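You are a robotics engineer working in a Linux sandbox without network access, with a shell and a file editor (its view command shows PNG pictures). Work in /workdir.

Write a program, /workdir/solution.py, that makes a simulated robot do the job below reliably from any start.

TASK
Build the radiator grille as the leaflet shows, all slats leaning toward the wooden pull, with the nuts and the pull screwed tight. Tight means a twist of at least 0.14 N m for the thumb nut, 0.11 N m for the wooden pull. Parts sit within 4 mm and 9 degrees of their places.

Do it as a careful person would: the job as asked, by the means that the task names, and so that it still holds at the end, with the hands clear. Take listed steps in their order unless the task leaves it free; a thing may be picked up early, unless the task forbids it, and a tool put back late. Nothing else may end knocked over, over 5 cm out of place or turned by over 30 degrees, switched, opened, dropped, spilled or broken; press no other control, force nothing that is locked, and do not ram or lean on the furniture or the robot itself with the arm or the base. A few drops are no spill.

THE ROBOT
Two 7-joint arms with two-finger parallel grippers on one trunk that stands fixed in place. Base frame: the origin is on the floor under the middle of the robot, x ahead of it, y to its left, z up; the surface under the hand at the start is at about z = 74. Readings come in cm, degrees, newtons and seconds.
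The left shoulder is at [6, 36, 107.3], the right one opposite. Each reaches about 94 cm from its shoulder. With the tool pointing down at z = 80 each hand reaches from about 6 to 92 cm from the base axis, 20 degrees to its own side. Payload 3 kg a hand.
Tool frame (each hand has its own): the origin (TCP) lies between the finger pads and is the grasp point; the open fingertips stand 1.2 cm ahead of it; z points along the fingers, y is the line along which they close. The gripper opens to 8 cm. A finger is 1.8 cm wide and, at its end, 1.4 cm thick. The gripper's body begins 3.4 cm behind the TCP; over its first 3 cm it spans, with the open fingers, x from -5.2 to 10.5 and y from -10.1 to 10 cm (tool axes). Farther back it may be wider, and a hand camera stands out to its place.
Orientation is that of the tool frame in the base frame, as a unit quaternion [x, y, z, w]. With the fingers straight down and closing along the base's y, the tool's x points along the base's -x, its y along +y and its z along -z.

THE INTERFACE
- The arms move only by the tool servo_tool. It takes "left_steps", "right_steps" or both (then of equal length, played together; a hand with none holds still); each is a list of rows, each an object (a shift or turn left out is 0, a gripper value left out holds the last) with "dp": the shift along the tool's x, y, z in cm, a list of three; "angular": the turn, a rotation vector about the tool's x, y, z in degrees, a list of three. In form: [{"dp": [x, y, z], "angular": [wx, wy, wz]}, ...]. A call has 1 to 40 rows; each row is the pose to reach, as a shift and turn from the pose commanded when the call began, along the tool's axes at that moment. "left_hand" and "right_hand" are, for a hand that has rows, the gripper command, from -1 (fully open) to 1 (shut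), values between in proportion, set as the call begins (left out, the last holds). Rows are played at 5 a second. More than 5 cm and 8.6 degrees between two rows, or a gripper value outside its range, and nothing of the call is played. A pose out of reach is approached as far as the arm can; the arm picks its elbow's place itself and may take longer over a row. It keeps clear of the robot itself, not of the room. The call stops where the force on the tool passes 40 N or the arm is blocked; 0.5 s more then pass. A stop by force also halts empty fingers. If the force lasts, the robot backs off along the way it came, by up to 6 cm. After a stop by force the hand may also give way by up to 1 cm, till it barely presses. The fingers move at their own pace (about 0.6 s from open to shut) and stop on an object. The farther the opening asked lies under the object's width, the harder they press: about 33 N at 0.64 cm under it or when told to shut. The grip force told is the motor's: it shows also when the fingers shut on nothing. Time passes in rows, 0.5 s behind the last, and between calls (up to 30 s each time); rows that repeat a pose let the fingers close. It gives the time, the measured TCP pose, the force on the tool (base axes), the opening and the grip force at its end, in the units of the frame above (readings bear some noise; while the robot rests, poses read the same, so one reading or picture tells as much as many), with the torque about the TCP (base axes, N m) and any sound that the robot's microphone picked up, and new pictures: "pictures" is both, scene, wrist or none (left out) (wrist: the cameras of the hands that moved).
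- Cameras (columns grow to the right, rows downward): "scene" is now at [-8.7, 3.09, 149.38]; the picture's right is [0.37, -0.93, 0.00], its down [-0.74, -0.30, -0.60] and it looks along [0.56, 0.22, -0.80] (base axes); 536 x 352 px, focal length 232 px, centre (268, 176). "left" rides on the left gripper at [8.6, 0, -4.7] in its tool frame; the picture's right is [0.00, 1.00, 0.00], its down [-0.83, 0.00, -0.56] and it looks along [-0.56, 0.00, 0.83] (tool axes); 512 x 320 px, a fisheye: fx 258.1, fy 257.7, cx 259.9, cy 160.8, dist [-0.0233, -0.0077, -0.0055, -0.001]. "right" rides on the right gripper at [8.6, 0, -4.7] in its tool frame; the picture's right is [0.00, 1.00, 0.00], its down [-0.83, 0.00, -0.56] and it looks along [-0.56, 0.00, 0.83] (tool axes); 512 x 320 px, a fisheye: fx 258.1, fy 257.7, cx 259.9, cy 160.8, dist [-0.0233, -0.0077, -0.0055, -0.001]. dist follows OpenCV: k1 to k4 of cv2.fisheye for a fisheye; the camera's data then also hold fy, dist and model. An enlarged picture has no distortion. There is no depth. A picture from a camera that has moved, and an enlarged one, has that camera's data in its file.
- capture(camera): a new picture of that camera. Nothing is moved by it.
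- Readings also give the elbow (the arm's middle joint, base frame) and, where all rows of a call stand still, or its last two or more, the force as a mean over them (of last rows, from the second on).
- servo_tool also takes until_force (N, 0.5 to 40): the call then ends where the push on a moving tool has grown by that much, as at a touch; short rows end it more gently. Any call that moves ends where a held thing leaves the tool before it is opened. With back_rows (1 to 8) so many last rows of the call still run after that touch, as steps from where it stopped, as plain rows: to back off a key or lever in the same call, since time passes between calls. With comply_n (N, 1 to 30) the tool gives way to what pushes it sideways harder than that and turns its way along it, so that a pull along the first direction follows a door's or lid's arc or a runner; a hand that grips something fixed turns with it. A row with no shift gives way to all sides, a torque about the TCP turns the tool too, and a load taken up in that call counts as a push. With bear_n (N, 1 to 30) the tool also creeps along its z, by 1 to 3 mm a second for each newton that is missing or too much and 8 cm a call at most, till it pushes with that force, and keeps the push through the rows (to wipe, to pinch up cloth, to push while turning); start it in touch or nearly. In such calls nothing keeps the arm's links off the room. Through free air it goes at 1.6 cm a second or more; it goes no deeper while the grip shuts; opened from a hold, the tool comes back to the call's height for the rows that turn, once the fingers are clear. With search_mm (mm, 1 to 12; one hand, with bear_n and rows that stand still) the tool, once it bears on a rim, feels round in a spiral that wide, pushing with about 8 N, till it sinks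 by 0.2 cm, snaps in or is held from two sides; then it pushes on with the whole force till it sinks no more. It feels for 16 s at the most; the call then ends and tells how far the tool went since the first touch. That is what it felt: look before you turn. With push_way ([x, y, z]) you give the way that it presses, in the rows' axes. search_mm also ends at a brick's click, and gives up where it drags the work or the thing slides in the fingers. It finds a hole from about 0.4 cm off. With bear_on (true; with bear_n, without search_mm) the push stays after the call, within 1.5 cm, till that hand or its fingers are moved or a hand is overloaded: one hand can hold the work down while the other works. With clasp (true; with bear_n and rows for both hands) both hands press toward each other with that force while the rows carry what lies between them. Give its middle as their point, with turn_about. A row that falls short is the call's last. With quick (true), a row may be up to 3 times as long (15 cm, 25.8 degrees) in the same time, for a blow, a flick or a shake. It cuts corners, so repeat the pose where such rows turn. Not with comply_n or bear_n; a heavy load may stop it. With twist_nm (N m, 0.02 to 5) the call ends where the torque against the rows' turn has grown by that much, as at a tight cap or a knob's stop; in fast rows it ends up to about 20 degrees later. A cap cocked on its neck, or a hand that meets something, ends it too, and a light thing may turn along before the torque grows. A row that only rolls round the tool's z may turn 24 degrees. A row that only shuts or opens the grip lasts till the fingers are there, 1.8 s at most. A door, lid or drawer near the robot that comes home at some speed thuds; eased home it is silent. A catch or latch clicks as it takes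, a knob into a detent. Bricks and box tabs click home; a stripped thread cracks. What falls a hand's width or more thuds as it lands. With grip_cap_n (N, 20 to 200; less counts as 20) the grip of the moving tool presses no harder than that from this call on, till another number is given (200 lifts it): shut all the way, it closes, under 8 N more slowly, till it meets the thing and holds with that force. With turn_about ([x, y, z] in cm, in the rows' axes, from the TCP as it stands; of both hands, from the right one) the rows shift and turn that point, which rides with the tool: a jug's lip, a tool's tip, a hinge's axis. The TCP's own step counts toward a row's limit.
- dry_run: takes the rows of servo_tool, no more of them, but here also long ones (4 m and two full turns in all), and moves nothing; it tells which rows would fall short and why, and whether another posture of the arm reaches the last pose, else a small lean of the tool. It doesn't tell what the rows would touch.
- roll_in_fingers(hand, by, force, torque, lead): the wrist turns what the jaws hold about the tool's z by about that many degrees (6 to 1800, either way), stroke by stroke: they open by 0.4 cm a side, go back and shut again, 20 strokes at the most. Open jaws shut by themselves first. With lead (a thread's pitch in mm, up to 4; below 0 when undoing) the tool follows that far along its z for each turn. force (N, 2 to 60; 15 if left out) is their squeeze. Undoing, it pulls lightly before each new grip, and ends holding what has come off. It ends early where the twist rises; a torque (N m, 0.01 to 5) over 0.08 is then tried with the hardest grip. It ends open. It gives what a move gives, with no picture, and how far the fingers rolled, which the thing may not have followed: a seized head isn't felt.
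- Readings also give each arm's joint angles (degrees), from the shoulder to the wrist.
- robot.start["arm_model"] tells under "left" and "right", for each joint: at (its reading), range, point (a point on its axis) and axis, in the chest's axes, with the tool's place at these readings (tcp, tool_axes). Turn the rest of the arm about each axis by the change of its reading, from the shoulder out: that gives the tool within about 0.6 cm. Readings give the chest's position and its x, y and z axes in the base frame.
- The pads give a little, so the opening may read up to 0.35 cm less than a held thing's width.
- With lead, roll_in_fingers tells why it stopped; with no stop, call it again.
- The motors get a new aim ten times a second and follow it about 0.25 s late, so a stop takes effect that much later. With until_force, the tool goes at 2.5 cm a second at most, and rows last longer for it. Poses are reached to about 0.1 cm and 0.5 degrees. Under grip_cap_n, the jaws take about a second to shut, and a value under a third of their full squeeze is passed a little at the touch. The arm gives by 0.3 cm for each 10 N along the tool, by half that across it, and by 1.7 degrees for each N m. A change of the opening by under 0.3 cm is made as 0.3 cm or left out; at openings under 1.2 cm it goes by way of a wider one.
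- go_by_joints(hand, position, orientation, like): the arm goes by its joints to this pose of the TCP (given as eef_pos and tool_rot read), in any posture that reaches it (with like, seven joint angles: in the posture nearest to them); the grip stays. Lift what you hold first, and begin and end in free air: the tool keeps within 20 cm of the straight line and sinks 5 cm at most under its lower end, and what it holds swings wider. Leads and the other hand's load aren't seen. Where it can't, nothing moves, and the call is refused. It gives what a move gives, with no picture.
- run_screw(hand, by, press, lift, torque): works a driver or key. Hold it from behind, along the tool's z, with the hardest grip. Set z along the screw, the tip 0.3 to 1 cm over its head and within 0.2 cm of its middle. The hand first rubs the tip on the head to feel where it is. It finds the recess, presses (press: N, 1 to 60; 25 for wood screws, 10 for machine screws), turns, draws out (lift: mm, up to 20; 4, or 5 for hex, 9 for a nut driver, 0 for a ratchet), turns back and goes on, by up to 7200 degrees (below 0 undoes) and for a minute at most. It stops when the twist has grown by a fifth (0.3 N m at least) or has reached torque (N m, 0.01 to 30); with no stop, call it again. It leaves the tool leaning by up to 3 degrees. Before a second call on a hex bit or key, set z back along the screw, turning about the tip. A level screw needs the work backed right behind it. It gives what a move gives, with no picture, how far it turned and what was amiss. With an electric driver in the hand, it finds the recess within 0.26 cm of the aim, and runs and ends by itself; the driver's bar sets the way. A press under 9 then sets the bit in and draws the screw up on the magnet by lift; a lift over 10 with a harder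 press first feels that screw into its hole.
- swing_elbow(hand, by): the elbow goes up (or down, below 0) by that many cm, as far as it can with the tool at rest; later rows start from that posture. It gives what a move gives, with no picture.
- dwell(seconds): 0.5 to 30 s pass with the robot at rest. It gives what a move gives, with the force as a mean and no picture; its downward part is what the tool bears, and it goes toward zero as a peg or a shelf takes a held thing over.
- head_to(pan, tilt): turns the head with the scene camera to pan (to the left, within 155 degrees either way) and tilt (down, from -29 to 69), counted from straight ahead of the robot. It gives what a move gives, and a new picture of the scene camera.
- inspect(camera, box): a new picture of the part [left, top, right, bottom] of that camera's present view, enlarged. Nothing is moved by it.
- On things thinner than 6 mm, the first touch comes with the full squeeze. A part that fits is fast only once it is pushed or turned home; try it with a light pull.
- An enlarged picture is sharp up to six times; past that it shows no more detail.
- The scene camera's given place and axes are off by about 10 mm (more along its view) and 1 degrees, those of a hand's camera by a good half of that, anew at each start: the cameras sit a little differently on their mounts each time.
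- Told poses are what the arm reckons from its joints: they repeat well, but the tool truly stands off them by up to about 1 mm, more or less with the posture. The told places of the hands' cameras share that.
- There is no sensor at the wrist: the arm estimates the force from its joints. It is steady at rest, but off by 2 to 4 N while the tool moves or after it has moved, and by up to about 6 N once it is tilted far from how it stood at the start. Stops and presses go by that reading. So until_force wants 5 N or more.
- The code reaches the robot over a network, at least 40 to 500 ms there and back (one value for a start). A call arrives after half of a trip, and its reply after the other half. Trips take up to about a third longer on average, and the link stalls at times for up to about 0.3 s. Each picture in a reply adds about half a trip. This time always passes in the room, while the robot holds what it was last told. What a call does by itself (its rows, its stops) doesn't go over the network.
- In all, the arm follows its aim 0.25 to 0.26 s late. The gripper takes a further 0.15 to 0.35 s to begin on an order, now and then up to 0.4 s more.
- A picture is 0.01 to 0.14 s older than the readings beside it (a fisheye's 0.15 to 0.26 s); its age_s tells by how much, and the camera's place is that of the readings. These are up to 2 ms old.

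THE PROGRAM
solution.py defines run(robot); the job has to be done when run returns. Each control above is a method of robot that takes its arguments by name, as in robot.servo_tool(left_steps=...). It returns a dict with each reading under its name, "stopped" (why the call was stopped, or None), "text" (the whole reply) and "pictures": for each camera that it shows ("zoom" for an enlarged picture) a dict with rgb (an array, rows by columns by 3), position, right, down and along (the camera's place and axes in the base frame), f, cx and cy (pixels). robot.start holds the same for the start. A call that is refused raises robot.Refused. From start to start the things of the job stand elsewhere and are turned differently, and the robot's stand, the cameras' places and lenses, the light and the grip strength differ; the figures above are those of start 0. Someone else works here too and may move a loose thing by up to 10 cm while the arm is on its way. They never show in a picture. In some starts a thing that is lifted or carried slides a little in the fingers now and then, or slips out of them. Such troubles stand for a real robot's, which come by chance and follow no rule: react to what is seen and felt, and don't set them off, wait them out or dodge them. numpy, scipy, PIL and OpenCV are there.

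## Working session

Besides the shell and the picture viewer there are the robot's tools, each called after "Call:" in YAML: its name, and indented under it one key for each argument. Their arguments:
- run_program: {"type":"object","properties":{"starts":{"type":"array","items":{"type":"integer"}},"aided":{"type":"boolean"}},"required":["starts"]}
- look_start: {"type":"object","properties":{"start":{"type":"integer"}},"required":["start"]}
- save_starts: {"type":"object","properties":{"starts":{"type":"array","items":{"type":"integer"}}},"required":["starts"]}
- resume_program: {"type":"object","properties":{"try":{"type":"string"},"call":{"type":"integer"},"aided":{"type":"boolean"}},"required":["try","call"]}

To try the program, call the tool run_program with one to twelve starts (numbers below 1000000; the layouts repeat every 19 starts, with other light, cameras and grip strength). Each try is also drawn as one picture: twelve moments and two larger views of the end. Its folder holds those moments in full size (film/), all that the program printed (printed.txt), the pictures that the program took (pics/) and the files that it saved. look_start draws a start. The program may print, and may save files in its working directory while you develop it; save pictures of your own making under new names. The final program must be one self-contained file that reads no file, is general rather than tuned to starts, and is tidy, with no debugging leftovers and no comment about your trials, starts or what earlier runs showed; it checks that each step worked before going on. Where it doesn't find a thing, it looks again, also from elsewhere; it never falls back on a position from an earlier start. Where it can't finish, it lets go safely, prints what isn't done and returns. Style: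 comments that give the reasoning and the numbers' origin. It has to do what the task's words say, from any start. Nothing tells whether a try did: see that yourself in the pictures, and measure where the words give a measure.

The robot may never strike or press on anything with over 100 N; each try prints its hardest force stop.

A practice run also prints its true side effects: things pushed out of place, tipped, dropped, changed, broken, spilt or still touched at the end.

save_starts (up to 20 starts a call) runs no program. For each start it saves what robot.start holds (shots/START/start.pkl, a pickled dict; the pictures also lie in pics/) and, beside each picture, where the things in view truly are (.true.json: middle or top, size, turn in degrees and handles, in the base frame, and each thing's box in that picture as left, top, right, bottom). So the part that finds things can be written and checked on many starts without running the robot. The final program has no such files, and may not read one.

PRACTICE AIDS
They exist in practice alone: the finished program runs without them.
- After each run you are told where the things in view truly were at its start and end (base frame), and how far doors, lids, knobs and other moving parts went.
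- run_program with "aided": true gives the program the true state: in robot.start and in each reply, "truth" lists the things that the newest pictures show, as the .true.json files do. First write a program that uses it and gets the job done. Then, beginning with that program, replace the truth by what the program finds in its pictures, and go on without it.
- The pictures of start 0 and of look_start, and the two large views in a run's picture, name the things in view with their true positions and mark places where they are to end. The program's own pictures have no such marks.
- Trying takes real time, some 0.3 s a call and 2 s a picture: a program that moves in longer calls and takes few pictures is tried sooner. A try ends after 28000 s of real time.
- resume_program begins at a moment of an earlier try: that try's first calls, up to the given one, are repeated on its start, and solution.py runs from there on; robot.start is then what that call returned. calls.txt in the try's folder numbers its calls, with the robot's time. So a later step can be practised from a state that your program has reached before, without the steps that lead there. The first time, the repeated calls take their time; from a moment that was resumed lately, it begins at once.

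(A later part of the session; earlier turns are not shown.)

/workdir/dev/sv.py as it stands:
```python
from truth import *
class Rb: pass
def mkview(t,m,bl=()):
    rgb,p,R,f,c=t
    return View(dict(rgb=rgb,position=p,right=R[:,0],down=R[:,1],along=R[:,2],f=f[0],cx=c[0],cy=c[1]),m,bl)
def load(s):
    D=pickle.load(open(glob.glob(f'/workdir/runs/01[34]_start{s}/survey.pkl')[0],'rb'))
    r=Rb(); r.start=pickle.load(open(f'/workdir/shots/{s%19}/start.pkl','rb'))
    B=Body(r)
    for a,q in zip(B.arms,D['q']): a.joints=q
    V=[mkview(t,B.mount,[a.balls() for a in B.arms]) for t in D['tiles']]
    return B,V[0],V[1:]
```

```bash
cd /workdir/dev; cat src/40_bench.py src/90_debug.py collect.py
```

```text
# ----------------------------------------------------------------------------------------------
# What lies where
# ----------------------------------------------------------------------------------------------

AREA = ((18, -40), (92, 78))   # the part of the bench that is searched: about what the arms can reach
KIT = {"strip": 2, "rail": 2, "slat": SLOTS, "pull": 1, "nut": 4}
MATCH = 0.55                   # a shape in its true place finds well over this share of its edges
CLUTTER_TOP = 3.5              # the other things on the bench (tea boxes, card) are no higher
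# The hands' cameras look at these places for what the head can't see, behind a shoulder or behind a part.
LOOKOUTS = {"left": [(36, 54), (62, 52), (68, 30), (42, 26)], "right": [(68, 4), (68, -22), (42, -24), (42, 0)]}


def corners_of(things, margin=0.0):
    """The corners of the things' bounding boxes."""
    boxes = [(thing.pose, thing.shape.bounds[0] - margin, thing.shape.bounds[1] + margin) for thing in things]
    return np.vstack([pose.at(list(product(*zip(low, high)))) for pose, low, high in boxes])


def in_a_row(slats):
    """The largest set of these slats that stands side by side."""
    rows = [[other for other in slats if abs(wrap(other.pose.yaw - slat.pose.yaw, 180)) < 6
             and abs(slat.pose.local(other.pose.p)[0]) < 3] for slat in slats]
    return max(rows, key=len, default=[])


def hand_boxes(opening):
    """Boxes round the hand in the tool's axes, drawn out backward along the way in; measured in pictures of it."""
    boxes = [((-2.3, -10.1, -30), (2.3, 10.1, -PALM)), ((-3.3, -10.5, -30), (3.3, 10.5, -8)),  # the body
             ((-5.2, -1.9, -30), (0, 1.9, -4.8)), ((6.7, -1.6, -30), (10.5, 1.6, -4))]         # a block, the camera
    for front, thickness in ((TIP, 1.45), (0.2, 1.7), (-0.9, 2.3)):
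        boxes += [((-0.9, opening / 2, -30), (0.9, opening / 2 + thickness, front)),
                  ((-0.9, -opening / 2 - thickness, -30), (0.9, -opening / 2, front))]
    return np.array(boxes)


class Bench:
    def __init__(self, body):
        self.body = body
        self.frame = None
        self.loose, self.fitted = [], []      # the parts that wait, and those in the grille
        self.holders = []                     # the slats' rack and the strips' stand
        self.clutter = np.zeros((0, 3))       # points on whatever else stands on the bench

    @property
    def things(self):
        return [self.frame, *self.fitted, *self.loose, *self.body.room.leaflets, *self.holders]

    def others(self, *these):
        return [thing for thing in self.things if thing not in these]

    def waiting(self, name):
        return [thing for thing in self.loose if thing.name == name]

    def missing(self):
        """How many parts of each kind aren't accounted for."""
        counts = {name: count - sum(thing.name == name for thing in self.things) for name, count in KIT.items()}
        return {name: count for name, count in counts.items() if count > 0}

    def grille(self, *more):
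        """The frame with what is in it, to be fitted to pictures as one: it slides on the bench at a light push.

        Slats and strips have too much play in their places to tell where it is.
        """
        rails = [thing for thing in self.fitted if thing.name == "rail"]
        return Group([self.frame, *rails], ON_TABLE, riders=[*self.fitted, *more])

    def overview(self):
        """The bench from the head, in four enlarged parts, with both arms out of the way."""
        for arm in self.body.arms:
            arm.park()
        return [self.body.look(list(product(xs, ys, (TABLE, TABLE + 3))))
                for xs in ((16, 56), (52, 94)) for ys in ((-40, 21), (17, 80))]

    def get_bearings(self, pan, tilt):
        """Finds the frame and the room, learns on the frame how the three cameras truly sit, and finds the kit."""
        body = self.body
        for arm in body.right, body.left:
            arm.park()
        body.aim_head(pan, tilt)
        views = self.overview()
        self.frame = self.sight_frame(views, AREA)
        self.map_room(views)
        self.calibrate(body.left)
        self.calibrate(body.right)
        views = self.overview()
        align(views[:1], [self.sight_frame(views, AREA).pose], Group([self.frame], FIXED + 1e-6))
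        share, = fit(views, [Group([self.frame], FIXED)], mounts=[body.mount], reaches=ROUGH)
        log("scene share", share, body.mount.pose.p, np.degrees(Pose().step_to(body.mount.pose)[3:]))  #DBG
        if share < 0.7:
            raise Trouble("the head's camera and the hands' don't agree on the frame")
        self.map_room(views)
        self.take_stock(views, RESTS)

    def sight_frame(self, views, area):
        """The frame as these views show it, turned the same way round as it was last seen."""
        found = sightings("frame", RESTS["frame"], views, area, [], 1)
        if not found:
            raise Trouble("the frame isn't to be seen")
        frame, = found
        if self.frame is not None and abs(wrap(frame.pose.yaw - self.frame.pose.yaw)) > 90:
            frame.pose = frame.pose.turned(Z, 180)
        return frame

    def map_room(self, views):
        views, room = [self.body.whole["scene"], *views], self.body.room
        room.front, room.left = bench_edges(views, ((10, -40), (92, 90)))
        room.leaflets = find_leaflets(views)
        log("room", room.front, room.left, [(l.pose.p[:2], round(l.pose.yaw)) for l in room.leaflets])  #DBG

    def calibrate(self, arm):
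        """Only with the right mount do views from different sides put the frame in one place."""
        frame, views, poses = self.frame, [], []
        frame.pose = flat(*frame.pose.p[:2], TABLE, frame.pose.yaw)
        outward = heading(frame.pose.p - arm.chain.points[0])
        for swing, pitch, along in ((0, 20, 0), (-55, 10, 4), (-25, 0, -5), (25, 25, 5), (60, 10, -4)):
            with suppress(Trouble):  # three good views are enough
                arm.travel(arm.viewpoint(frame.pose.at((along, 0, FRAME_BED)), 27, outward + swing, pitch))
                view = arm.look(corners_of([frame], 2))
                poses.append(self.sight_frame([view], around(frame.pose.p, 40)).pose)
                views.append(view)
        if len(views) < 3:
            raise Trouble(f"the {arm.side} camera doesn't see the frame")
        align(views, poses, Group([frame], ON_TABLE + 1e-6))
        share, = fit(views, [Group([frame], ON_TABLE)], mounts=[arm.mount], reaches=ROUGH)
        log(arm.side, len(views), "share", share, "mount", arm.mount.pose.p, np.degrees(Pose().step_to(arm.mount.pose)[3:]), "frame", frame.pose.p, frame.pose.yaw)  #DBG
        if share < 0.7:
            raise Trouble(f"the {arm.side} camera's views of the frame don't agree")
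        # The pull's stud is grey; at the other end the same spot shows red wood.
        spots = [frame.pose.at([(end * PULL_STUD_X, 0, FRAME_BED + z) for z in (0.2, 0.4, 0.6)]) for end in (1, -1)]
        redness = [np.median([tint(view.colours(view.project(spot)[None]))[..., 1] for view in views
                              if view.sees(spot).all()]) for spot in spots]
        log("stud redness", np.array(redness))  #DBG
        if redness[0] > redness[1]:
            frame.pose = frame.pose.turned(Z, 180)
        arm.park()

    def survey(self):
        """After a mishap: where is everything now?"""
        views = self.overview()
        self.find_grille(views)
        # What was known stays, unless the pictures show it gone.
        self.loose = [thing for thing in self.loose if overlap(thing, self.frame)
                      or fit(views, [Group([thing], ON_TABLE / 10)], self.others(thing), unseen=1)[0] > MATCH]
        self.take_stock(views, RESTS)

    def find_grille(self, views):
        """It is where it was, or else at one of the red-brown outlines of its size round there."""
        grille, before = self.grille(), self.frame.pose
        plan = Map(views, TABLE + 2, around(before.p, 36))
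        outlines = plan.rectangles(37, 20, cv2.dilate(plan.like("frame"), np.ones((45, 45))), plan.bare, 3)
        # An outline may be some 4 cm off, which is more than the fit makes up for among so many like edges.
        guesses = [flat(x, y, TABLE, yaw).moved(along, across) for _, x, y, yaw in outlines
                   for along, across in product((0, -3.5, 3.5), (0, -2, 2))]
        results = [(-0.65, Pose(before.p))]
        for guess in [before, *guesses]:
            grille.put(flat(*guess.p, wrap(guess.yaw - before.yaw, 180)))
            share, = fit(views, [grille], self.fitted, reaches=WIDE)
            log("survey: grille", share, self.frame.pose.p, self.frame.pose.yaw)  #DBG
            if share > 0.78:
                return
            results.append((-share, grille.pose))
        grille.put(least(results)[1])
        if least(results) is results[0]:
            raise Trouble("the frame isn't to be seen")

    def take_stock(self, views, rests):
        """Finds the parts that aren't accounted for: in the head's views, then with the hands' cameras."""
        self.find_missing(views, AREA, rests)
        for arm in self.body.arms:
            for x, y in LOOKOUTS[arm.side]:
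                if self.missing():
                    target = np.array([x, y, TABLE])
                    arm.travel(arm.viewpoint(target, 28, heading(target - arm.chain.points[0]), 20))
                    self.find_missing([arm.look()], around(target, 26), rests)
            arm.park()
        for name, holder in ("strip", "stand"), ("slat", "rack"):
            poses = [thing.pose for thing in self.waiting(name)]
            if len(poses) > 1 and all(known.name != holder for known in self.holders):
                x, y, _ = np.mean([pose.p for pose in poses], 0)
                self.holders.append(part(holder, flat(x, y, TABLE, poses[0].yaw)))
        plan = Map(views, TABLE, AREA)
        strange = plan.seen & ~plan.bare & ~plan.cover(self.things, 1.5)
        strange = cv2.morphologyEx(strange.astype(np.uint8), cv2.MORPH_OPEN, np.ones((7, 7))) > 0
        points = plan.points[::3, ::3][strange[::3, ::3]]
        self.clutter = points[points[:, 0] > self.body.room.front + 1] + CLUTTER_TOP * Z

    def find_missing(self, views, area, rests):
        """Each kind found explains away a part of the picture, so the large parts come first."""
        for name, count in self.missing().items():
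            found = sightings(name, rests[name], views, area, self.things, count + 2 * (name == "slat"))
            if name == "slat":  # other pale edges can pass for a slat, but they don't stand in the rack's row
                row = in_a_row(self.waiting(name) + found)
                found = [slat for slat in found if slat in row]
            self.loose += found[:count]
            log(name, [(t.pose.p[:2].round(1).tolist(), round(t.pose.yaw), round(float(t.sureness), 2)) for t in found])  #DBG

    def clearance(self, pose, opening, ignore=()):
        """The least distance from the hand at a pose, and on its way in along its z, to anything on the bench."""
        points = [self.clutter, *(thing.pose.at(thing.shape.points) for thing in self.others(*ignore))]
        points = pose.local(np.vstack(points))
        points = points[np.abs(points[:, :2]).max(1) < 14]
        boxes = hand_boxes(opening)
        gaps = [box_distance(points, low, high).min(initial=3) for low, high in boxes]
        outline = pose.at([corner for low, high in boxes for corner in product(*zip(low, high))])
        # The bench's height is known better than anything on it, so the hand may come nearer to it.
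        return min(*gaps, 3 * (outline[:, 2].min() - TABLE), self.body.room.gaps(outline, 0).min())

    def free_spots(self, thing, R):
        """Poses for a thing, lying as R has it, on bare bench with room for the fingers; the middle comes first."""
        corners = np.vstack(thing.shape.corners) @ R.T
        rest = Pose(-np.r_[corners.mean(0)[:2], corners[:, 2].min()], R)
        places = sorted(product(range(30, 72, 3), range(-30, 46, 3)), key=lambda at: np.hypot(at[0] - 48, at[1]))
        clutter = self.clutter[:, :2]
        for place, yaw in product(places, range(0, 360, 45)):
            pose = flat(*place, TABLE, yaw) @ rest
            spine = pose.at(thing.shape.spine)
            if spine[:, 0].min() > self.body.room.front + 3 and all(
                    box_distance(other.pose.local(spine), *other.shape.bounds).min() > 3.3 for other in self.others(thing)
            ) and np.linalg.norm(spine[:, None, :2] - clutter, axis=2).min(initial=9) > 3.3:
                yield pose
def dump(B, name):  #DBG
    import io  #DBG
    class P(pickle.Pickler):  #DBG
        def persistent_id(self, o):  #DBG
            if o is B.body.robot: return ('robot',)  #DBG
            if isinstance(o, Shape):  #DBG
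                for k, v in SHAPES.items():  #DBG
                    if v is o: return ('shape', k)  #DBG
            if isinstance(o, type) and globals().get(o.__name__) is o: return ('class', o.__name__)  #DBG
            if isinstance(o, np.ndarray) and o.ndim == 3 and o.size > 100000: return ('image', o.shape)  #DBG
    with open(name, 'wb') as f: P(f, 2).dump(B)  #DBG
def undump(f, robot):  #DBG
    class U(pickle.Unpickler):  #DBG
        def persistent_load(self, k):  #DBG
            return robot if k[0] == 'robot' else SHAPES[k[1]] if k[0] == 'shape' else globals()[k[1]] if k[0] == 'class' else np.zeros(k[1], np.float32)  #DBG
    return U(f).load()  #DBG
def resume(robot, path):  #DBG
    F = undump(open(path, 'rb'), robot)  #DBG
    F.body.call('dwell', seconds=0.5)  #DBG
    return F  #DBG
def run(robot):
    import zlib
    rng = np.random.default_rng(zlib.crc32(robot.start["pictures"]["scene"]["rgb"].tobytes()))
    F = Fitter(robot); F.find_the_work(); B = F.bench; body = F.body
    count = [0]
    def drop(name, where=None):
        seats = F.free_seats(name)
        thing, (effort, *way) = F.choose(B.waiting(name), seats[:1] if name == "slat" else seats)
        if effort < np.inf:
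            arm, grip, thing.pose, place = way
            if name == "slat":
                thing = B.waiting(name)[rng.integers(len(B.waiting(name)))]
                e, thing.pose = F.easiest(arm, thing, thing.pose, grip)
                if e == np.inf: return
            F.take(arm, thing, grip)
        else:
            arm = F.take_somehow(thing); place = B.frame.pose @ seats[0]
        share = rng.uniform(0, 1) ** 2 if where is None else where
        way = (place.p - arm.aim.p) * (1, 1, 0)
        spot = arm.aim.shifted(way * share)
        if share > 0.3: spot = spot.turned(Z, rng.uniform(-30, 30))
        if arm.plan([spot])[1] < np.inf and share > 0.03: arm.travel(spot)
        speed = unit(way) * rng.uniform(0, 1.2)
        arm.load = None
        arm.servo([arm.aim.shifted(speed * k) for k in range(1, 6)], arm.grip.opening)
        site = np.r_[(arm.aim @ arm.hold).p[:2] - 2 * speed[:2], TABLE + 2]
        B.loose.remove(thing)
        body.call("dwell", seconds=2)
        views = []
        outward = heading(site - arm.chain.points[0])
        for swing, pitch in (0, 32), (-55, 5), (55, 5), (0, -10):
            with suppress(Trouble):
                arm.travel(arm.viewpoint(site, 26, outward + swing, pitch))
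                views.append(arm.look([site + (x, y, 0) for x in (-19, 19) for y in (-19, 19)]))
        count[0] += 1
        dump(F, "d%d.pkl" % count[0])
        pickle.dump(dict(name=name, site=site, side=arm.side, was=(thing.pose.p, thing.pose.R), share=share,
                         views=[(v.rgb.astype(np.uint8), v.told.p, v.told.R, v.focal, v.centre) for v in views]), open("v%d.pkl" % count[0], "wb"))
        log("DROPPED", count[0], name, site, share)
    plan = []
    kind = rng.integers(3)
    if kind == 0:
        plan = [("drop", "slat", 0), ("drop", "rail", None), ("drop", "nut", None), ("drop", "pull", None), ("drop", "strip", 0), ("drop", "rail", 0), ("drop", "slat", None), ("drop", "nut", 0), ("drop", "strip", None)]
    elif kind == 1:
        plan = [("fit", "rail"), ("fit", "rail"), ("drop", "slat", 0), ("drop", "nut", 0), ("drop", "pull", 0), ("drop", "slat", 0.9), ("drop", "nut", 0.8), ("drop", "strip", None), ("drop", "slat", None)]
    else:
        plan = [("fit", "rail"), ("fit", "rail"), *[("fit", "slat")] * 5, ("drop", "slat", None), ("drop", "nut", 0.85), ("drop", "slat", 1.0), ("drop", "pull", None), ("drop", "strip", 0.9), ("drop", "nut", None)]
    for what, name, *where in plan:
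        try:
            if what == "fit":
                F.fit_part(name, F.free_seats(name)[:1 if name == "slat" else 9])
            elif B.waiting(name):
                drop(name, *where)
        except Trouble as trouble:
            log("TROUBLE", body.clock, trouble); print(what, name, trouble)
            with suppress(Trouble): F.free_hands()
    F.free_hands()
    B.overview()
```

```bash
cd /workdir/dev; cat src/50_skills.py
```

```text
# ----------------------------------------------------------------------------------------------
# Where the parts go, and how they can be held
# ----------------------------------------------------------------------------------------------

def slat_seat(k):
    middle = Pose((slot_middle(k, 1.74), 0, FRAME_BED + 1.74), turn(Y, LEAN))  # its lower corner on the slot's floor
    return middle.turned(Z, 90).moved(z=-SLAT_HEIGHT / 2)


# The places in the frame, in the leaflet's order. The slats go in from the end far from the pull.
SEATS = {"rail": [flat(0, side * STUD_Y, FRAME_BED) for side in (-1, 1)],
         "slat": [slat_seat(k) for k in range(SLOTS)],
         "strip": [flat(0, side * STUD_Y, FRAME_BED + RAIL_HEIGHT) for side in (-1, 1)],
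         "nut": [flat(end * STUD_X, side * STUD_Y, FRAME_BED + RAIL_HEIGHT + STRIP_HEIGHT)
                 for end in (-1, 1) for side in (-1, 1)],
         "pull": [flat(PULL_STUD_X, 0, FRAME_BED)]}
# Turns about its z that leave a part as it was.
SYMMETRY = {name: [flat(0, 0, 0, yaw) for yaw in range(0, 360, step)]
            for name, step in {"rail": 360, "strip": 180, "slat": 180, "nut": 30, "pull": 30}.items()}


class Grip:
    """A tool pose in a part's axes, and the part's width there. With then, the other hand takes over by that grip."""

    def __init__(self, pose, width, then=None):
        self.pose, self.width, self.then = pose, width, then
        self.opening = width + 0.8


def from_above(x, height, yaw=0.0):
    return flat(x, 0, height, yaw) @ Pose(R=DOWN)


# The grips by which parts are fitted. The fingertips stay clear of what is under or beside the part in its
# seat. A rail is held by a tooth; slat and strip so that an end shows in the hand's camera, and a slide with it.
GRIPS = {"rail": [Grip(from_above(-0.9, RAIL_HEIGHT, yaw), 2.2) for yaw in (0, 180)],
         "slat": [Grip(from_above(-1, SLAT_HEIGHT), 0.6)],
         "strip": [Grip(from_above(-9, TIP + 0.15), 2.2)],
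         "nut": [Grip(from_above(0, TIP + 0.15), 2.2)],
         "pull": [Grip(from_above(0, 4.5, 180), 2.8)]}


def down_to_the_bench(x, yaw, tilt=0, lean=0):
    """A tool pose with the fingertips 2 mm over the bench. A tilt above 0 lifts the camera, a lean one finger."""
    pose = from_above(x, 0, yaw).turned(Y, tilt).turned(X, lean)
    return pose.shifted((0.2 - pose.at(list(product((-0.9, 0.9), (-2.9, 2.9), [TIP])))[:, 2].min()) * Z)


def on_lying_pull(along, yaw, tilt=0):
    """The same over the lying pull, this far from its foot, in the pull's axes."""
    return LYING_PULL.inverse() @ down_to_the_bench(along - PULL_HEIGHT / 2, yaw, tilt)


# A part that lies the wrong way up is taken by one hand and handed to the other. The cameras point
# away from each other, which leaves about 1.5 cm between the hands.
TURNING_GRIPS = {"pull": [Grip(on_lying_pull(0.85, 0), 2.2, *GRIPS["pull"])]}
# Where something is in the way of that, the part is first moved to a free spot by any grip that gets at it.
TILTS = (0, 12, -15, 24, 35, 45, 53)  # beyond these, the camera or the hand's body would touch the bench
SHIFTING_GRIPS = {"nut": [Grip(down_to_the_bench(0, yaw, tilt, lean), 2.2)
                          for lean in (0, -10, 10) for tilt in TILTS for yaw in (0, 10, 20)],
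                  "pull": [Grip(on_lying_pull(along, yaw + back, tilt), width) for tilt in TILTS for back in (0, 180)
                           for along, yaw, width in ((0.85, 0, 2.2), (PULL_HEIGHT / 2, 90, PULL_HEIGHT))]}


# ----------------------------------------------------------------------------------------------
# Getting a part into the right hand
# ----------------------------------------------------------------------------------------------

TOUCH = 7.0     # N; the force reading is off by up to 4 N while the tool moves
CRAMPED = 20.0  # the effort of a pose that is taken only where there is no other
# A part shifts along the pads and turns about the line between them. Across them it only seems to, by the
# camera's own error, which then applies to the frame in the same picture too.
IN_HAND = np.array([0.5, 0.3, 0.3, 0.005, 0.05, 0.01])
SLIDES = [Pose(), *(Pose((x, 0, z), turn(Y, tilt)) for x, z, tilt in product((-0.25, 0.25), (-0.2, 0.2), (-3, 3)))]


class Handler:
    def __init__(self, robot):
        self.body = Body(robot)
        self.bench = Bench(self.body)

    def effort(self, arm, thing, pose, grip):
        """How awkward it is to take a thing, or let it go, at a pose; infinite where it can't be done."""
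        tool = pose @ grip.pose
        if tool.R[2, 2] > -0.55:  # if the hand leans farther, the wrist is down among the things on the bench
            return np.inf
        room = self.bench.clearance(tool, grip.opening, [thing])
        if room < -0.3:  # the hand's boxes are about that much larger than the hand
            return np.inf
        return arm.plan([above(tool), tool])[1] + 10 * max(0, 0.5 - room) + CRAMPED * (room < 0)

    def easiest(self, arm, thing, pose, grip):
        """Of the poses that are as good as this one for the thing, the (effort, pose) that suits the arm best."""
        return least((self.effort(arm, thing, pose @ same, grip), pose @ same) for same in SYMMETRY[thing.name])

    def choose(self, things, seats):
        """Shares the things out among the seats, and returns the easiest pair as (thing, way).

        The way is (effort, arm, grip, the thing's pose, its place); its effort is infinite where no hand reaches both.
        """
        frame, ways = self.bench.frame.pose, [[(np.inf,)] * len(seats) for _ in things]
        for arm, grip in product(self.body.arms, GRIPS[things[0].name]):
            takes = [self.easiest(arm, thing, thing.pose, grip) for thing in things]
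            puts = [self.easiest(arm, things[0], frame @ seat, grip) for seat in seats]
            for (i, (take, pose)), (k, (put, place)) in product(enumerate(takes), enumerate(puts)):
                ways[i][k] = least([ways[i][k], (take + put, arm, grip, pose, place)])
        pairs = zip(*linear_sum_assignment([[min(way[0], 200) for way in row] for row in ways]))
        return min(((things[i], ways[i][k]) for i, k in pairs), key=lambda pair: pair[1][0])

    def fetch(self, name, seats):
        """Gets a part into a hand that can fit it in one of the seats. Returns that arm and the seat."""
        frame = self.bench.frame
        for leg in range(4):
            things = self.bench.waiting(name)
            if not things:
                raise Trouble(f"no {name} is to be seen")
            # One that has fallen on the frame is in the way of the rest.
            things = [thing for thing in things if overlap(thing, frame)] or things
            thing, (effort, *way) = self.choose(things, seats)
            if effort < (CRAMPED if leg == 0 and name in SHIFTING_GRIPS else np.inf):
                arm, grip, thing.pose, place = way
                log("choose", arm.side, name, thing.pose.p, round((thing.pose @ grip.pose).yaw), "place", place.p, round((place @ grip.pose).yaw), "cost", effort)  #DBG
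                seat = frame.pose.inverse() @ place
                self.take(arm, thing, grip)
                return arm, seat
            arm = self.take_somehow(thing)
            if arm.grip.then:
                arm = self.hand_over(arm)
                effort, place = least(self.easiest(arm, thing, frame.pose @ seat, arm.grip) for seat in seats)
                if effort < np.inf:
                    return arm, frame.pose.inverse() @ place
            self.set_down(arm)
        raise Trouble(f"no hand reaches both the {name} and its place")

    def take_somehow(self, thing):
        """Takes a part that has to be turned over, or brought within the other arm's reach. Returns the arm."""
        choices = []
        for grips, detour in (GRIPS, 0), (TURNING_GRIPS, 0), (SHIFTING_GRIPS, 10):
            for grip, arm in product(grips.get(thing.name, ()), self.body.arms):
                if not choices or least(choices)[0] > detour + 4 * bool(detour):  # no easy way is known yet
                    effort, pose = self.easiest(arm, thing, thing.pose, grip)
                    choices.append((effort + detour, arm, grip, pose))
        effort, arm, grip, pose = least(choices)
        if effort == np.inf:
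            raise Trouble(f"no hand can get at the {thing.name}")
        thing.pose = pose
        log("somehow", arm.side, thing.name, thing.pose.p, "tool z", (pose @ grip.pose).R[:, 2], "width", grip.width, "then", grip.then is not None, "cost", effort)  #DBG
        self.take(arm, thing, grip)
        return arm

    def take(self, arm, thing, grip):
        arm.other.park()
        arm.travel(above(thing.pose @ grip.pose).moved(x=2), thing.pose @ grip.pose)
        arm.set_opening(grip.opening)
        self.sight(thing, arm.look(corners_of([thing], 2)), ON_TABLE, 0.6)
        arm.slide((thing.pose @ grip.pose).moved(z=-2.5))
        self.sight(thing, arm.look(), ON_TABLE / 30, 0.3)  # a last look, with the fingertips just over it
        if arm.feel(thing.pose @ grip.pose, TOUCH) > 0.3:
            raise Trouble(f"the fingers met something on the way down to the {thing.name}")
        self.grasp(arm, thing, grip)
        arm.rise()
        self.check_load(arm)

    def sight(self, thing, view, spread, doubt):
        before = thing.pose  #DBG
        guesses = [thing.pose.shifted((x, y, 0)) for x, y in product((0, -doubt, doubt), repeat=2)]
        share = best_fit([view], thing, guesses, spread, self.bench.others(thing))
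        log("  sight", share, thing.pose.p, thing.pose.yaw, "moved", np.array(before.apart(thing.pose)))  #DBG
        if share < MATCH:
            self.bench.loose.remove(thing)
            raise Trouble(f"the {thing.name} isn't where it was seen")

    def grasp(self, arm, thing, grip):
        arm.set_opening(0)
        if not self.holds(arm, grip):
            raise Trouble(f"the fingers shut to {arm.opening} cm, which isn't the {thing.name}'s width")
        arm.load, arm.grip, arm.hold = thing, grip, arm.pose.inverse() @ thing.pose
        thing.lay = np.eye(3) if grip in GRIPS[thing.name] else thing.pose.R  # how it can be put down again

    @staticmethod
    def holds(arm, grip):
        return abs(arm.opening - grip.width + 0.15) < 0.3  # the pads give, so the opening reads a little less

    def check_load(self, arm):
        if not self.holds(arm, arm.grip):
            raise Trouble(f"the fingers stand at {arm.opening} cm: the {arm.load.name} isn't held as it was")

    def look_at_load(self, arm, grille=False):
        """Sees how the part sits in the fingers; with the grille in the same picture, the camera's errors cancel."""
        view, thing = arm.look(), arm.load
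        self.check_load(arm)
        before, held = self.bench.frame.pose, arm.hold  #DBG
        share = best_fit([view], thing, [arm.pose @ slide @ arm.hold for slide in SLIDES], IN_HAND, [], arm.pose)
        if share < MATCH:
            raise Trouble(f"the {thing.name} has shifted in the fingers")
        arm.hold = arm.pose.inverse() @ thing.pose
        shares = fit([view], [self.bench.grille()], self.bench.things, reaches=ROUGH) if grille else [1]
        log("  load", share, shares[0], "frame moved", (self.bench.frame.pose.p - before.p)[:2], self.bench.frame.pose.yaw - before.yaw, "slid", arm.hold.p - held.p, np.degrees(Rotation.from_matrix(arm.hold.R @ held.R.T).as_rotvec()))  #DBG
        if shares[0] < MATCH:
            raise Trouble("the frame isn't where it was seen")

    def let_go(self, arm):
        arm.load = None
        arm.set_opening(arm.grip.opening)
        arm.slide(arm.aim.moved(z=-3))

    def hand_over(self, giver):
        """The hands meet in a V over the middle of the bench. Returns the arm that has the part afterwards."""
        taker, thing, grip = giver.other, giver.load, giver.grip.then
        tools = giver.grip.pose, grip.pose
        level = Rotation.align_vectors([-Z], [unit(tools[0].R[:, 2] + tools[1].R[:, 2])])[0].as_matrix()
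        choices = [(np.inf,)]
        for x, yaw in product((46, 54), range(0, 360, 20)):
            pose = flat(x, 0, CARRY + 2, yaw) @ Pose(R=level)
            giving, give = giver.plan([pose @ tools[0]])
            taking, take = taker.plan([(pose @ tools[1]).moved(z=-8), pose @ tools[1]])
            if give + take < np.inf:
                gap = giver.balls(giving).gaps(taker.balls(taking).centres[Chain.ARM], Chain.RADII[Chain.ARM]).min()
                choices.append((give + take + max(0, 12 - gap), pose))
        effort, *pose = least(choices)
        if effort == np.inf:
            raise Trouble("the hands can't meet")
        log("hand over", pose[0].p, "cost", effort)  #DBG
        giver.travel(pose[0] @ tools[0])
        taker.set_opening(grip.opening)
        taker.travel((thing.pose @ grip.pose).moved(z=-8), thing.pose @ grip.pose)
        self.look_at_load(giver)
        goal = thing.pose @ grip.pose
        taker.slide(goal.moved(z=-3.5))
        if taker.feel(goal, TOUCH) > 0.3:
            raise Trouble(f"the {taker.side} hand met something on its way to the {thing.name}")
        self.grasp(taker, thing, grip)
        self.let_go(giver)
        giver.slide(giver.aim.moved(z=-6))
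        giver.park()
        self.check_load(taker)
        return taker

    def set_down(self, arm):
        """Puts the load on a free spot of the bench, if possible one where either hand can take it."""
        thing, held, choices = arm.load, Grip(arm.hold.inverse(), arm.grip.width), [(np.inf,)]
        onward = GRIPS[thing.name] + TURNING_GRIPS.get(thing.name, [])
        for pose in islice(self.bench.free_spots(thing, thing.lay), 0, 150, 3):
            effort = self.effort(arm, thing, pose, held)
            if effort < np.inf:
                effort += sum(min(20, *(self.easiest(either, thing, pose, grip)[0] for grip in onward))
                              for either in self.body.arms)
                choices.append((effort, pose))
            if effort < 8:
                break
        effort, *pose = least(choices)
        if effort == np.inf:
            raise Trouble(f"there is no free spot for the {thing.name}")
        log("set down", thing.name, pose[0].p, pose[0].yaw, "cost", effort)  #DBG
        goal = pose[0] @ held.pose
        arm.other.park()
        arm.travel(above(goal), goal)
        arm.slide(goal.moved(z=-3))
        arm.feel(goal, TOUCH, 0.3)
        self.let_go(arm)
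        thing.pose = pose[0]
```

```bash
cd /workdir/dev; cat src/60_fitter.py
```

```text
# ----------------------------------------------------------------------------------------------
# Building the grille
# ----------------------------------------------------------------------------------------------

TORQUES = {"nut": 0.2, "pull": 0.17}  # N m: what the task asks for, and 0.06 for the error of the reading
ONTO_THREAD = 0.42                    # a nut or the pull slips this far onto its stud before the thread takes
STROKE = 170                          # degrees that the hand turns before it takes a new grip
TRIES = 6                             # mishaps in a row before giving up
PRESS = 15.0                          # N that take a bar down over studs that rub
# How far a bar is lowered over its studs before it is looked at. A rail, 3 cm thick, jams if it tips by 4 degrees.
JUST_ON = {"rail": 0.8, "strip": 1.3}
# Where the end of a bar that missed its stud is tried next, along and across: by most of a hole's play at a time.
NUDGES = [(0, 0), (0, 0.15), (0, -0.15), (0.15, 0), (-0.15, 0), (0, 0.3), (0, -0.3)]


class Fitter(Handler):
    def __init__(self, robot):
        super().__init__(robot)
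        self.slack = []  # (thing, seat, arm) for what sits on its stud but isn't tight yet

    def free_seats(self, name):
        frame = self.bench.frame
        taken = [frame.pose.local(thing.pose.p)[:2] for thing in self.bench.fitted if thing.name == name]
        return [seat for seat in SEATS[name] if all(np.linalg.norm(seat.p[:2] - spot) > 1 for spot in taken)]

    def next_step(self):
        if self.slack:
            return self.tighten
        for name in SEATS:
            seats = self.free_seats(name)
            if seats:
                return partial(self.fit_part, name, seats[:1] if name == "slat" else seats)
        return None

    def build(self):
        self.find_the_work()
        mishaps = 0
        while self.next_step():
            try:
                if mishaps:
                    self.recover()
                self.next_step()()
                mishaps = 0
                if sum(t.name in ("slat",) for t in self.bench.fitted) in (0, 11): dump(self, "s%d.pkl" % self.body.calls)  #DBG
            except Trouble as trouble:
                mishaps += 1
                log("TROUBLE", self.body.clock, trouble); dump(self, "t%d.pkl" % self.body.calls); [arm.look() for arm in self.body.arms if arm.aim.p[2] < 110]  #DBG
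                if mishaps == TRIES:
                    raise
                print(f"Looking again, as {trouble}.")

    def find_the_work(self):
        for pan, tilt in (14, 50), (0, 45), (30, 50):
            try:
                return self.bench.get_bearings(pan, tilt)
            except Trouble as trouble:
                print(f"Looking from elsewhere, as {trouble}.")
        raise Trouble("the work can't be made out")

    def free_hands(self):
        """Opens an empty hand and draws it back; sets down what a hand still holds."""
        for arm in sorted(self.body.arms, key=lambda arm: arm.load is not None):
            if arm.load is not None and arm.opening > 0.25:
                self.set_down(arm)
            elif arm.aim.apart(arm.home)[0] > 1:
                if arm.load in self.bench.loose:  # it has slipped out, and has to be found anew
                    self.bench.loose.remove(arm.load)
                arm.load = None
                arm.set_opening(min(arm.opening + 0.8, 8))
                arm.slide(arm.aim.moved(z=-3))
            arm.park()

    def recover(self):
        self.free_hands()
        self.bench.survey()

    def fit_part(self, name, seats):
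        arm, seat = self.fetch(name, seats)
        thing, frame = arm.load, self.bench.frame
        arm.travel(above(frame.pose @ seat @ arm.grip.pose), frame.pose @ seat @ arm.grip.pose)
        self.look_at_load(arm, grille=True)
        put = self.into_slots if name == "slat" else self.onto_thread if name in TORQUES else self.over_studs
        height = put(arm, seat)
        self.let_go(arm)
        self.confirm(arm, thing, seat.shifted(height * Z))
        self.bench.loose.remove(thing)
        self.bench.fitted.append(thing)
        if name in TORQUES:
            self.slack.append((thing, seat, arm))

    def into_slots(self, arm, seat):
        """Slides a slat in along its lean, as far as the fingers have room; the last bit it slides by itself."""
        bench, slat = self.bench, arm.load
        for attempt in range(3):
            goal = bench.frame.pose @ seat @ arm.hold.inverse()
            early = next((back for back in np.arange(0.1, 1.0, 0.1)
                          if bench.clearance(goal.moved(z=-back), arm.grip.opening, [slat]) > 0.3), 1.0)
            arm.slide(goal.moved(z=-3.4))
            short = arm.feel(goal.moved(z=-early), TOUCH, 0.3)
            log("  early", early, "short", short)  #DBG
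            if short < 0.25:
                return 0.0
            arm.slide(goal.moved(z=-6))
            self.look_at_load(arm, grille=True)
        raise Trouble(f"the slat stays {short:.1f} cm short of its place")

    def over_studs(self, arm, seat):
        """Lowers a rail or a strip over its two studs."""
        frame, bar, tip = self.bench.frame, arm.load, STUD_TOP - seat.p[2]
        missed = np.ones(2, bool)
        for along, across in NUDGES:
            front, back = across * missed
            nudge = flat(along, (front + back) / 2, 0, heading((2 * STUD_X, front - back)))
            goal = frame.pose @ seat @ nudge @ arm.hold.inverse()
            arm.slide(goal.shifted((tip + 0.6) * Z))
            arm.feel(goal.shifted((tip - JUST_ON[bar.name]) * Z), TOUCH, 0.2)
            # An end that misses its stud tips the bar in the fingers with too little force to be felt, and
            # farther down the other end would jam. So there is a look when it is just on.
            self.look_at_load(arm)
            ends = bar.pose.at([(STUD_X, 0, 0), (-STUD_X, 0, 0)])[:, 2] - TABLE - STUD_TOP
            log("  ends", ends, arm.force)  #DBG
            missed = ends > -0.5 * JUST_ON[bar.name]
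            if not missed.any():
                break
            arm.slide(arm.aim.shifted(3 * Z), 1.0)
            self.look_at_load(arm, grille=True)
        else:
            raise Trouble(f"the {bar.name} doesn't go onto its studs")
        for _ in range(4):
            arm.feel(goal.shifted(-0.3 * Z), PRESS, 0.3)
            log("  short", arm.pose.p[2] - goal.p[2], arm.force)  #DBG
            if arm.pose.p[2] - goal.p[2] < 0.3:
                break
            # It rubs. Shrinking circles leave the frame with its studs in the middle of the holes.
            self.spiral(arm, np.linspace(0.25, 0.05, 16))
        return 0.0

    def onto_thread(self, arm, seat):
        """Sets a nut or the pull on its stud. Returns how far above its seat it is then."""
        name = arm.load.name
        tip = (PULL_STUD_TOP if name == "pull" else STUD_TOP) - seat.p[2]
        goal = self.bench.frame.pose @ seat.shifted((tip - ONTO_THREAD) * Z) @ arm.hold.inverse()
        arm.slide(goal.shifted(Z))
        for reach in 0.2, 0.3, 0.4, 0.5:
            arm.feel(goal.shifted(-0.4 * Z), TOUCH, 0.15)
            short = arm.pose.p[2] - goal.p[2]
            log("  short", short, arm.force)  #DBG
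            # Heights are known to about a millimetre, so in doubt it feels round for the hole once.
            if short < (0.08 if reach == 0.2 else ONTO_THREAD / 2):
                return tip - ONTO_THREAD
            self.spiral(arm, np.r_[np.linspace(0.08, reach, 16), np.linspace(reach, 0.05, 8)], press=0.15)
        raise Trouble(f"the {name} doesn't go onto its stud")

    @staticmethod
    def spiral(arm, radii, press=0.0):
        """Circles about the tool's axis, 8 rows a round. The arm gives 0.15 cm for a press of 5 N."""
        middle, angles = arm.aim, np.arange(len(radii)) * np.pi / 4
        arm.servo([*(middle.moved(r * np.cos(a), r * np.sin(a), press) for r, a in zip(radii, angles)), middle])

    def confirm(self, arm, thing, seat):
        """Looks whether a part that has been let go is in its seat, well within the 4 mm and 9 degrees allowed."""
        bench = self.bench
        arm.slide(above(arm.aim).moved(x=2))
        thing.pose = bench.frame.pose @ seat
        views = [arm.look(corners_of([thing], 7) if thing.name in TORQUES else None)]
        if thing.name in JUST_ON:  # a bar's far end, and the height of both, show better from the side
            arm.travel(arm.viewpoint(thing.pose.p, 22, wrap(bench.frame.pose.yaw + 90, 180), 0))
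            views.append(arm.look())
        fit(views, [bench.grille(thing)], bench.things, reaches=ROUGH)
        place = bench.frame.pose @ seat
        share, = fit(views, [Group([thing], FREE / 10)], bench.others(thing))
        if share < 0.85:  # it may have stuck on its way in, at one end or both
            stuck = [place.moved(z=up).turned(Y, tilt * up) for up in (0.5, 1.0, 2.0) for tilt in (0, -3, 3)]
            share = best_fit(views, thing, [thing.pose, *stuck], FREE / 5, bench.others(thing))
        off = np.linalg.norm(thing.pose.at(thing.shape.spine) - place.at(thing.shape.spine), axis=1).max()
        angle = place.apart(thing.pose)[1]
        log("  confirm", share, bench.frame.pose.local(thing.pose.p) - seat.p, angle, "off", off)  #DBG
        if share < MATCH and thing in bench.loose:
            bench.loose.remove(thing)
        if share < MATCH or off > 0.38 or angle > 6:
            raise Trouble(f"the {thing.name} doesn't sit in its place")
        thing.pose = place

    def plan_strokes(self, arm, goal, opening):
        """The tool's pose in the middle of the widest stroke that there is room for, and that stroke's angle."""
        joints, cost = arm.plan([above(goal), goal])
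        if cost == np.inf:
            raise Trouble(f"the {arm.side} hand can't reach {goal.p.round()}")
        # The servo shares a roll among the joints, which swings the elbow by about 0.08 cm a degree.
        elbow_room = self.body.room.gaps(arm.balls(joints).centres[Chain.ELBOW], Chain.RADII[Chain.ELBOW]).min()
        widest = np.clip(2 * (elbow_room - 2) / 0.08, 60, STROKE) // 10
        # Turns that leave the last joint 40 degrees short of its ends, the middle of its range first.
        turns = arm.chain.roll_sense * (arm.chain.limits[6].mean() - joints[6]) + np.arange(-120, 121, 10)
        low_things = self.bench.others(*self.body.room.leaflets)
        free = np.array([self.bench.clearance(goal.turned(Z, angle), opening, low_things) > 0.3 for angle in turns])
        for steps in range(int(widest), 2, -1):
            for first in sorted(range(len(turns) - steps), key=lambda k: abs(2 * k + steps - len(turns))):
                middle = goal.turned(Z, turns[first] + 5 * steps)
                if free[first:first + steps + 1].all() and arm.plan([above(middle), middle])[1] < np.inf:
                    return middle, 10.0 * steps
        raise Trouble("there is no room to turn the hand")

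    def tighten(self):
        """Spins a nut or the pull down in long strokes, and has the robot feel its way through the last turn."""
        (thing, seat, arm), = self.slack
        frame, (grip,) = self.bench.frame, GRIPS[thing.name]
        # The pads are long enough for the whole way down, so every stroke starts at the same height.
        goal = (self.easiest(arm, thing, frame.pose @ seat, grip)[1] @ grip.pose).shifted(0.1 * Z)
        middle, stroke = self.plan_strokes(arm, goal, grip.opening + 0.5)
        arm.other.park()
        arm.travel(above(middle), middle)
        arm.set_opening(grip.opening)
        arm.slide(middle.moved(z=-3))
        if arm.feel(middle, TOUCH) > 0.3:
            raise Trouble(f"the fingers met something on the way down to the {thing.name}")
        start, pitch = middle.turned(Z, -stroke / 2), THREAD_MM / 10
        turns = (frame.pose.local(thing.pose.p)[2] - seat.p[2]) / pitch
        log("  turns", turns, "stroke", stroke, self.body.clock)  #DBG
        for _ in range(int((min(turns, 6) - 1) * 360 / stroke)):
            arm.roll_to(start)
            arm.set_opening(0)
            if arm.opening < grip.width / 2:
                self.bench.fitted.remove(self.slack.pop()[0])
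                raise Trouble(f"the fingers shut to {arm.opening} cm: the {thing.name} isn't on its stud")
            arm.roll(stroke, pitch * stroke / 360)
            thing.pose = thing.pose.moved(z=-pitch * stroke / 360)
            arm.set_opening(grip.opening)
        for _ in range(int(8 * 360 / stroke)):
            arm.roll_to(start)
            arm.slide(start)
            reply = self.body.call("roll_in_fingers", hand=arm.side, by=stroke, force=15,
                                   torque=TORQUES[thing.name], lead=THREAD_MM)
            arm.aim = arm.pose
            self.body.trace("   rolled", arm.pose.p, arm.joints, reply["stopped"])  #DBG
            if "rose to the torque" in reply["text"]:
                break
            if reply["stopped"]:
                raise Trouble(reply["stopped"])
        else:
            raise Trouble(f"the {thing.name} doesn't get tight")
        arm.grip = grip
        self.let_go(arm)
        self.confirm(arm, thing, seat)
        self.slack.clear()

    def undone(self):
        counts = {name: len(self.free_seats(name)) for name in SEATS}
        return [*(f"tightening the {thing.name}" for thing, *_ in self.slack),
                *(f"fitting {count} x {name}" for name, count in counts.items() if count)]


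def run(robot):
    fitter = Fitter(robot)
    try:
        fitter.build()
    except Trouble as trouble:
        print(f"Giving up, as {trouble}. Not done: {', '.join(fitter.undone())}.")
    else:
        print("The grille is built; the nuts and the pull are tight.")
    with suppress(Trouble):
        fitter.free_hands()
    print("clock", fitter.body.clock, "calls", fitter.body.calls)  #DBG
```

```bash
cd /workdir/dev; cat feas.py; cat r; cat truth.py 2>/dev/null | head -90; cat drops.py; cat h1.py; ls /workdir /workdir/dev
```

```text
import sys,time; sys.path.insert(0,'/workdir/dev')
from sv import *
import lib
os.chdir('/tmp')
def bench(s):
    Bd,W,V=load(s); T=truth(s%19)
    p,R,Bd.mount.bench_tint=pickle.load(open(f'/workdir/out/sm{s}.pkl','rb')); Bd.mount.pose=Pose(p,R)
    F=Fitter(Bd.robot); F.body=F.bench.body=Bd; B=F.bench
    Bd.whole['scene']=W
    B.frame=part('frame',T['frame'][0]); B.map_room(V)
    old=dict(LOOKOUTS); LOOKOUTS.update(left=[],right=[])
    for a in Bd.arms: a.aim=a.home
    B.take_stock(V,RESTS); LOOKOUTS.update(old)
    return F,T,V
if __name__=='__main__':
  for s in map(int,sys.argv[1:]):
    t=time.time(); F,T,V=bench(s); B=F.bench
    bad=[(th.name,th.pose.p[:2].round(),round(th.sureness,2)) for th in B.loose if th.name in T and min(np.linalg.norm(th.pose.p-p.p) for p in T[th.name])>0.7]
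    line='%d yaw %d miss %s bad %s '%(s,B.frame.pose.yaw,B.missing(),bad)
    dump(F,f'/workdir/out/bench{s}.pkl')
    for name in SEATS:
        line+=' | '+name
        while F.free_seats(name) and B.waiting(name):
            seats=F.free_seats(name)[:1 if name=='slat' else 9]
            th,(e,*way)=F.choose(B.waiting(name),seats)
            if e<(CRAMPED if name in SHIFTING_GRIPS else np.inf):
                line+=' %s%.0f'%(way[0].side[0],e); place=way[3]
            else:
                ch=[(F.easiest(a,th,th.pose,g)[0],a.side[0],k,i) for a in F.body.arms for k,G in (('G',GRIPS),('T',TURNING_GRIPS),('S',SHIFTING_GRIPS)) for i,g in enumerate(G.get(name,()))]
                line+=' RELAY'+''.join('(%.0f%s%s%d)'%least([c for c in ch if c[2]==k]) for k in sorted({c[2] for c in ch}))
                place=B.frame.pose@min(seats,key=lambda q:-(B.frame.pose@q).p[1])
                line+='put'+str([round(min(F.easiest(a,th,place,GRIPS[name][0])[0],999)) for a in F.body.arms])
            th.pose=place; B.loose.remove(th); B.fitted.append(th)
    sw=min(B.clearance(B.frame.pose@q@y@GRIPS[n][0].pose.shifted(0.1*Z),GRIPS[n][0].opening,B.others(*B.body.room.leaflets)) for n in('nut',) for q in SEATS[n] for y in SYMMETRY[n])
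    print(line,'sweep %.1f'%sw,'%.0fs'%(time.time()-t),flush=True)
#!/bin/bash
# run a snippet from stdin with lib loaded
cd /workdir/dev; { echo "from truth import *"; cat; } > /workdir/dev/_snip.py; python3 _snip.py "$@"
from lib import *
def truth(s):
    T={}
    for c in ('scene','left','right'):
        for t in json.load(open(f'/workdir/shots/{s}/pics/000_{c}.true.json'))['things']: T[(t['name'],tuple(t['centre']))]=t
    out={}
    for t in T.values():
        n={'grille frame':'frame','slotted rail':'rail','cover strip':'strip','louvre slat':'slat'}[t['name']]
        out.setdefault(n,[]).append(flat(t['centre'][0],t['centre'][1],t['foot_top_z'][0],t['yaw']+(90 if n=='slat' else 0)))
    return out
from sv import *
def alld():
    out=[]
    for f in sorted(glob.glob('/workdir/runs/027_start*/v*.pkl')):
        out.append((int(f.split('start')[1][:2]),int(os.path.basename(f)[1:-4])))
    return out
def drop(s,k):
    D=pickle.load(open(f'/workdir/runs/027_start{s}/v{k}.pkl','rb')); F=state(f'/workdir/runs/027_start{s}/d{k}.pkl')
    arm=getattr(F.body,D['side'])
    V=[]
    for t in D['views']:
        v=mkview(t,arm.mount)
        v.blockers=[Thing('hand',hand_shape(arm.opening),v.told@arm.told_camera.inverse())]
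        V.append(v)
    return D,F,V
def label(im,t):
    im=im.copy(); cv2.putText(im,t,(3,14),0,0.5,(255,255,0),2); return im
import time
def crop(im,v,site,r=15,n=310,sc=1):
    px=(v.project(site+np.array([[0,0,0.]]))[0]+.5)*sc-.5; h=r*v.pixels_per_cm(site)*sc
    M=np.array([[n/2/h,0,n/2-px[0]*n/2/h],[0,n/2/h,n/2-px[1]*n/2/h]])
    return cv2.warpAffine(im,M,(n,n),flags=cv2.INTER_AREA)
def refit(B,V,site):
    fit(V,[B.grille()],B.things,reaches=ROUGH)
    for t in B.holders+B.loose:
        if np.linalg.norm(t.pose.at(t.shape.spine)-site,axis=1).min()<24:
            p=t.pose
            t.share=best_fit(V,t,[p.shifted(d) for d in (0*X,.5*X,-.5*X,.5*Y,-.5*Y)],ON_TABLE/3,B.others(t))
            if t.share<0.4: t.pose=p
def hres():
    r={}
    for i in (0,1): r.update(pickle.load(open(f'/workdir/out/h1_{i}.pkl','rb')))
    return r
def clueim(c):
    im=(255*np.clip(c.plan.colours/255,0,1)**0.7).astype(np.uint8); im[c.fresh]=(255,0,255); im[~c.open]=0; return im
from drops import *
import sys
res={}
starts=sorted({s for s,k in alld()})[int(sys.argv[1])::2]
for s in starts:
    extra=[]
    for s_,k in alld():
        if s_!=s: continue
        D,F,V=drop(s,k); B=F.bench; B.loose+=extra
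        t0=time.time(); refit(B,V,D['site']); 
        C=[Clues(v,B.things,D['site'],24) for v in V]
        R=fallen(D['name'],C,B.things)
        t=R[0]; second=[u for u in R if not overlap(u,t)]
        lo,hi=t.shape.bounds
        print(s,k,D['name'],t.pose.at((lo+hi)/2).round(1),'up',t.pose.R[2].round(2),t.dbg.round(2),'sure %.2f'%t.sureness,'2nd %.2f'%(second[0].sureness if second else 0),'%.0fs'%(time.time()-t0),flush=True)
        res[s,k]=(D['name'],[(u.pose.p,u.pose.R,u.sureness) for u in R],[(u.name,u.pose.p,u.pose.R) for u in B.things])
        if t.sureness>0.3: extra.append(t)
pickle.dump(res,open(f'/workdir/out/h1_{sys.argv[1]}.pkl','wb'))
/workdir:
dev
out
pics
runs
shots
solution.py
start0

/workdir/dev:
_snip.py
base.py
build.py
cal1.py
cal2.py
cal3.py
cal4.py
cal5.py
collect.py
drops.py
feas.py
h1.py
kin.py
lib.py
loadbench.py
loadfit.py
m1.py
m2.py
mont.py
ortho.py
r
shapefit.py
src
src_bak1
src_bak2
src_bak3
src_bak4
sub.py
sv.py
svtest.py
t1.py
t2.py
t3.py
t4.py
t5.py
t6.py
t7.py
t8.py
tile.py
truth.py
```

```bash
cd /workdir; ls -d tries/* 2>/dev/null | tail -30; grep -h "TROUBLE" tries/02[3-6]*/log.txt 2>/dev/null | sed 's/TROUBLE [0-9.]* //' | cut -c1-90 | sort | uniq -c | sort -rn | head -40
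```

```text
(no output)
```

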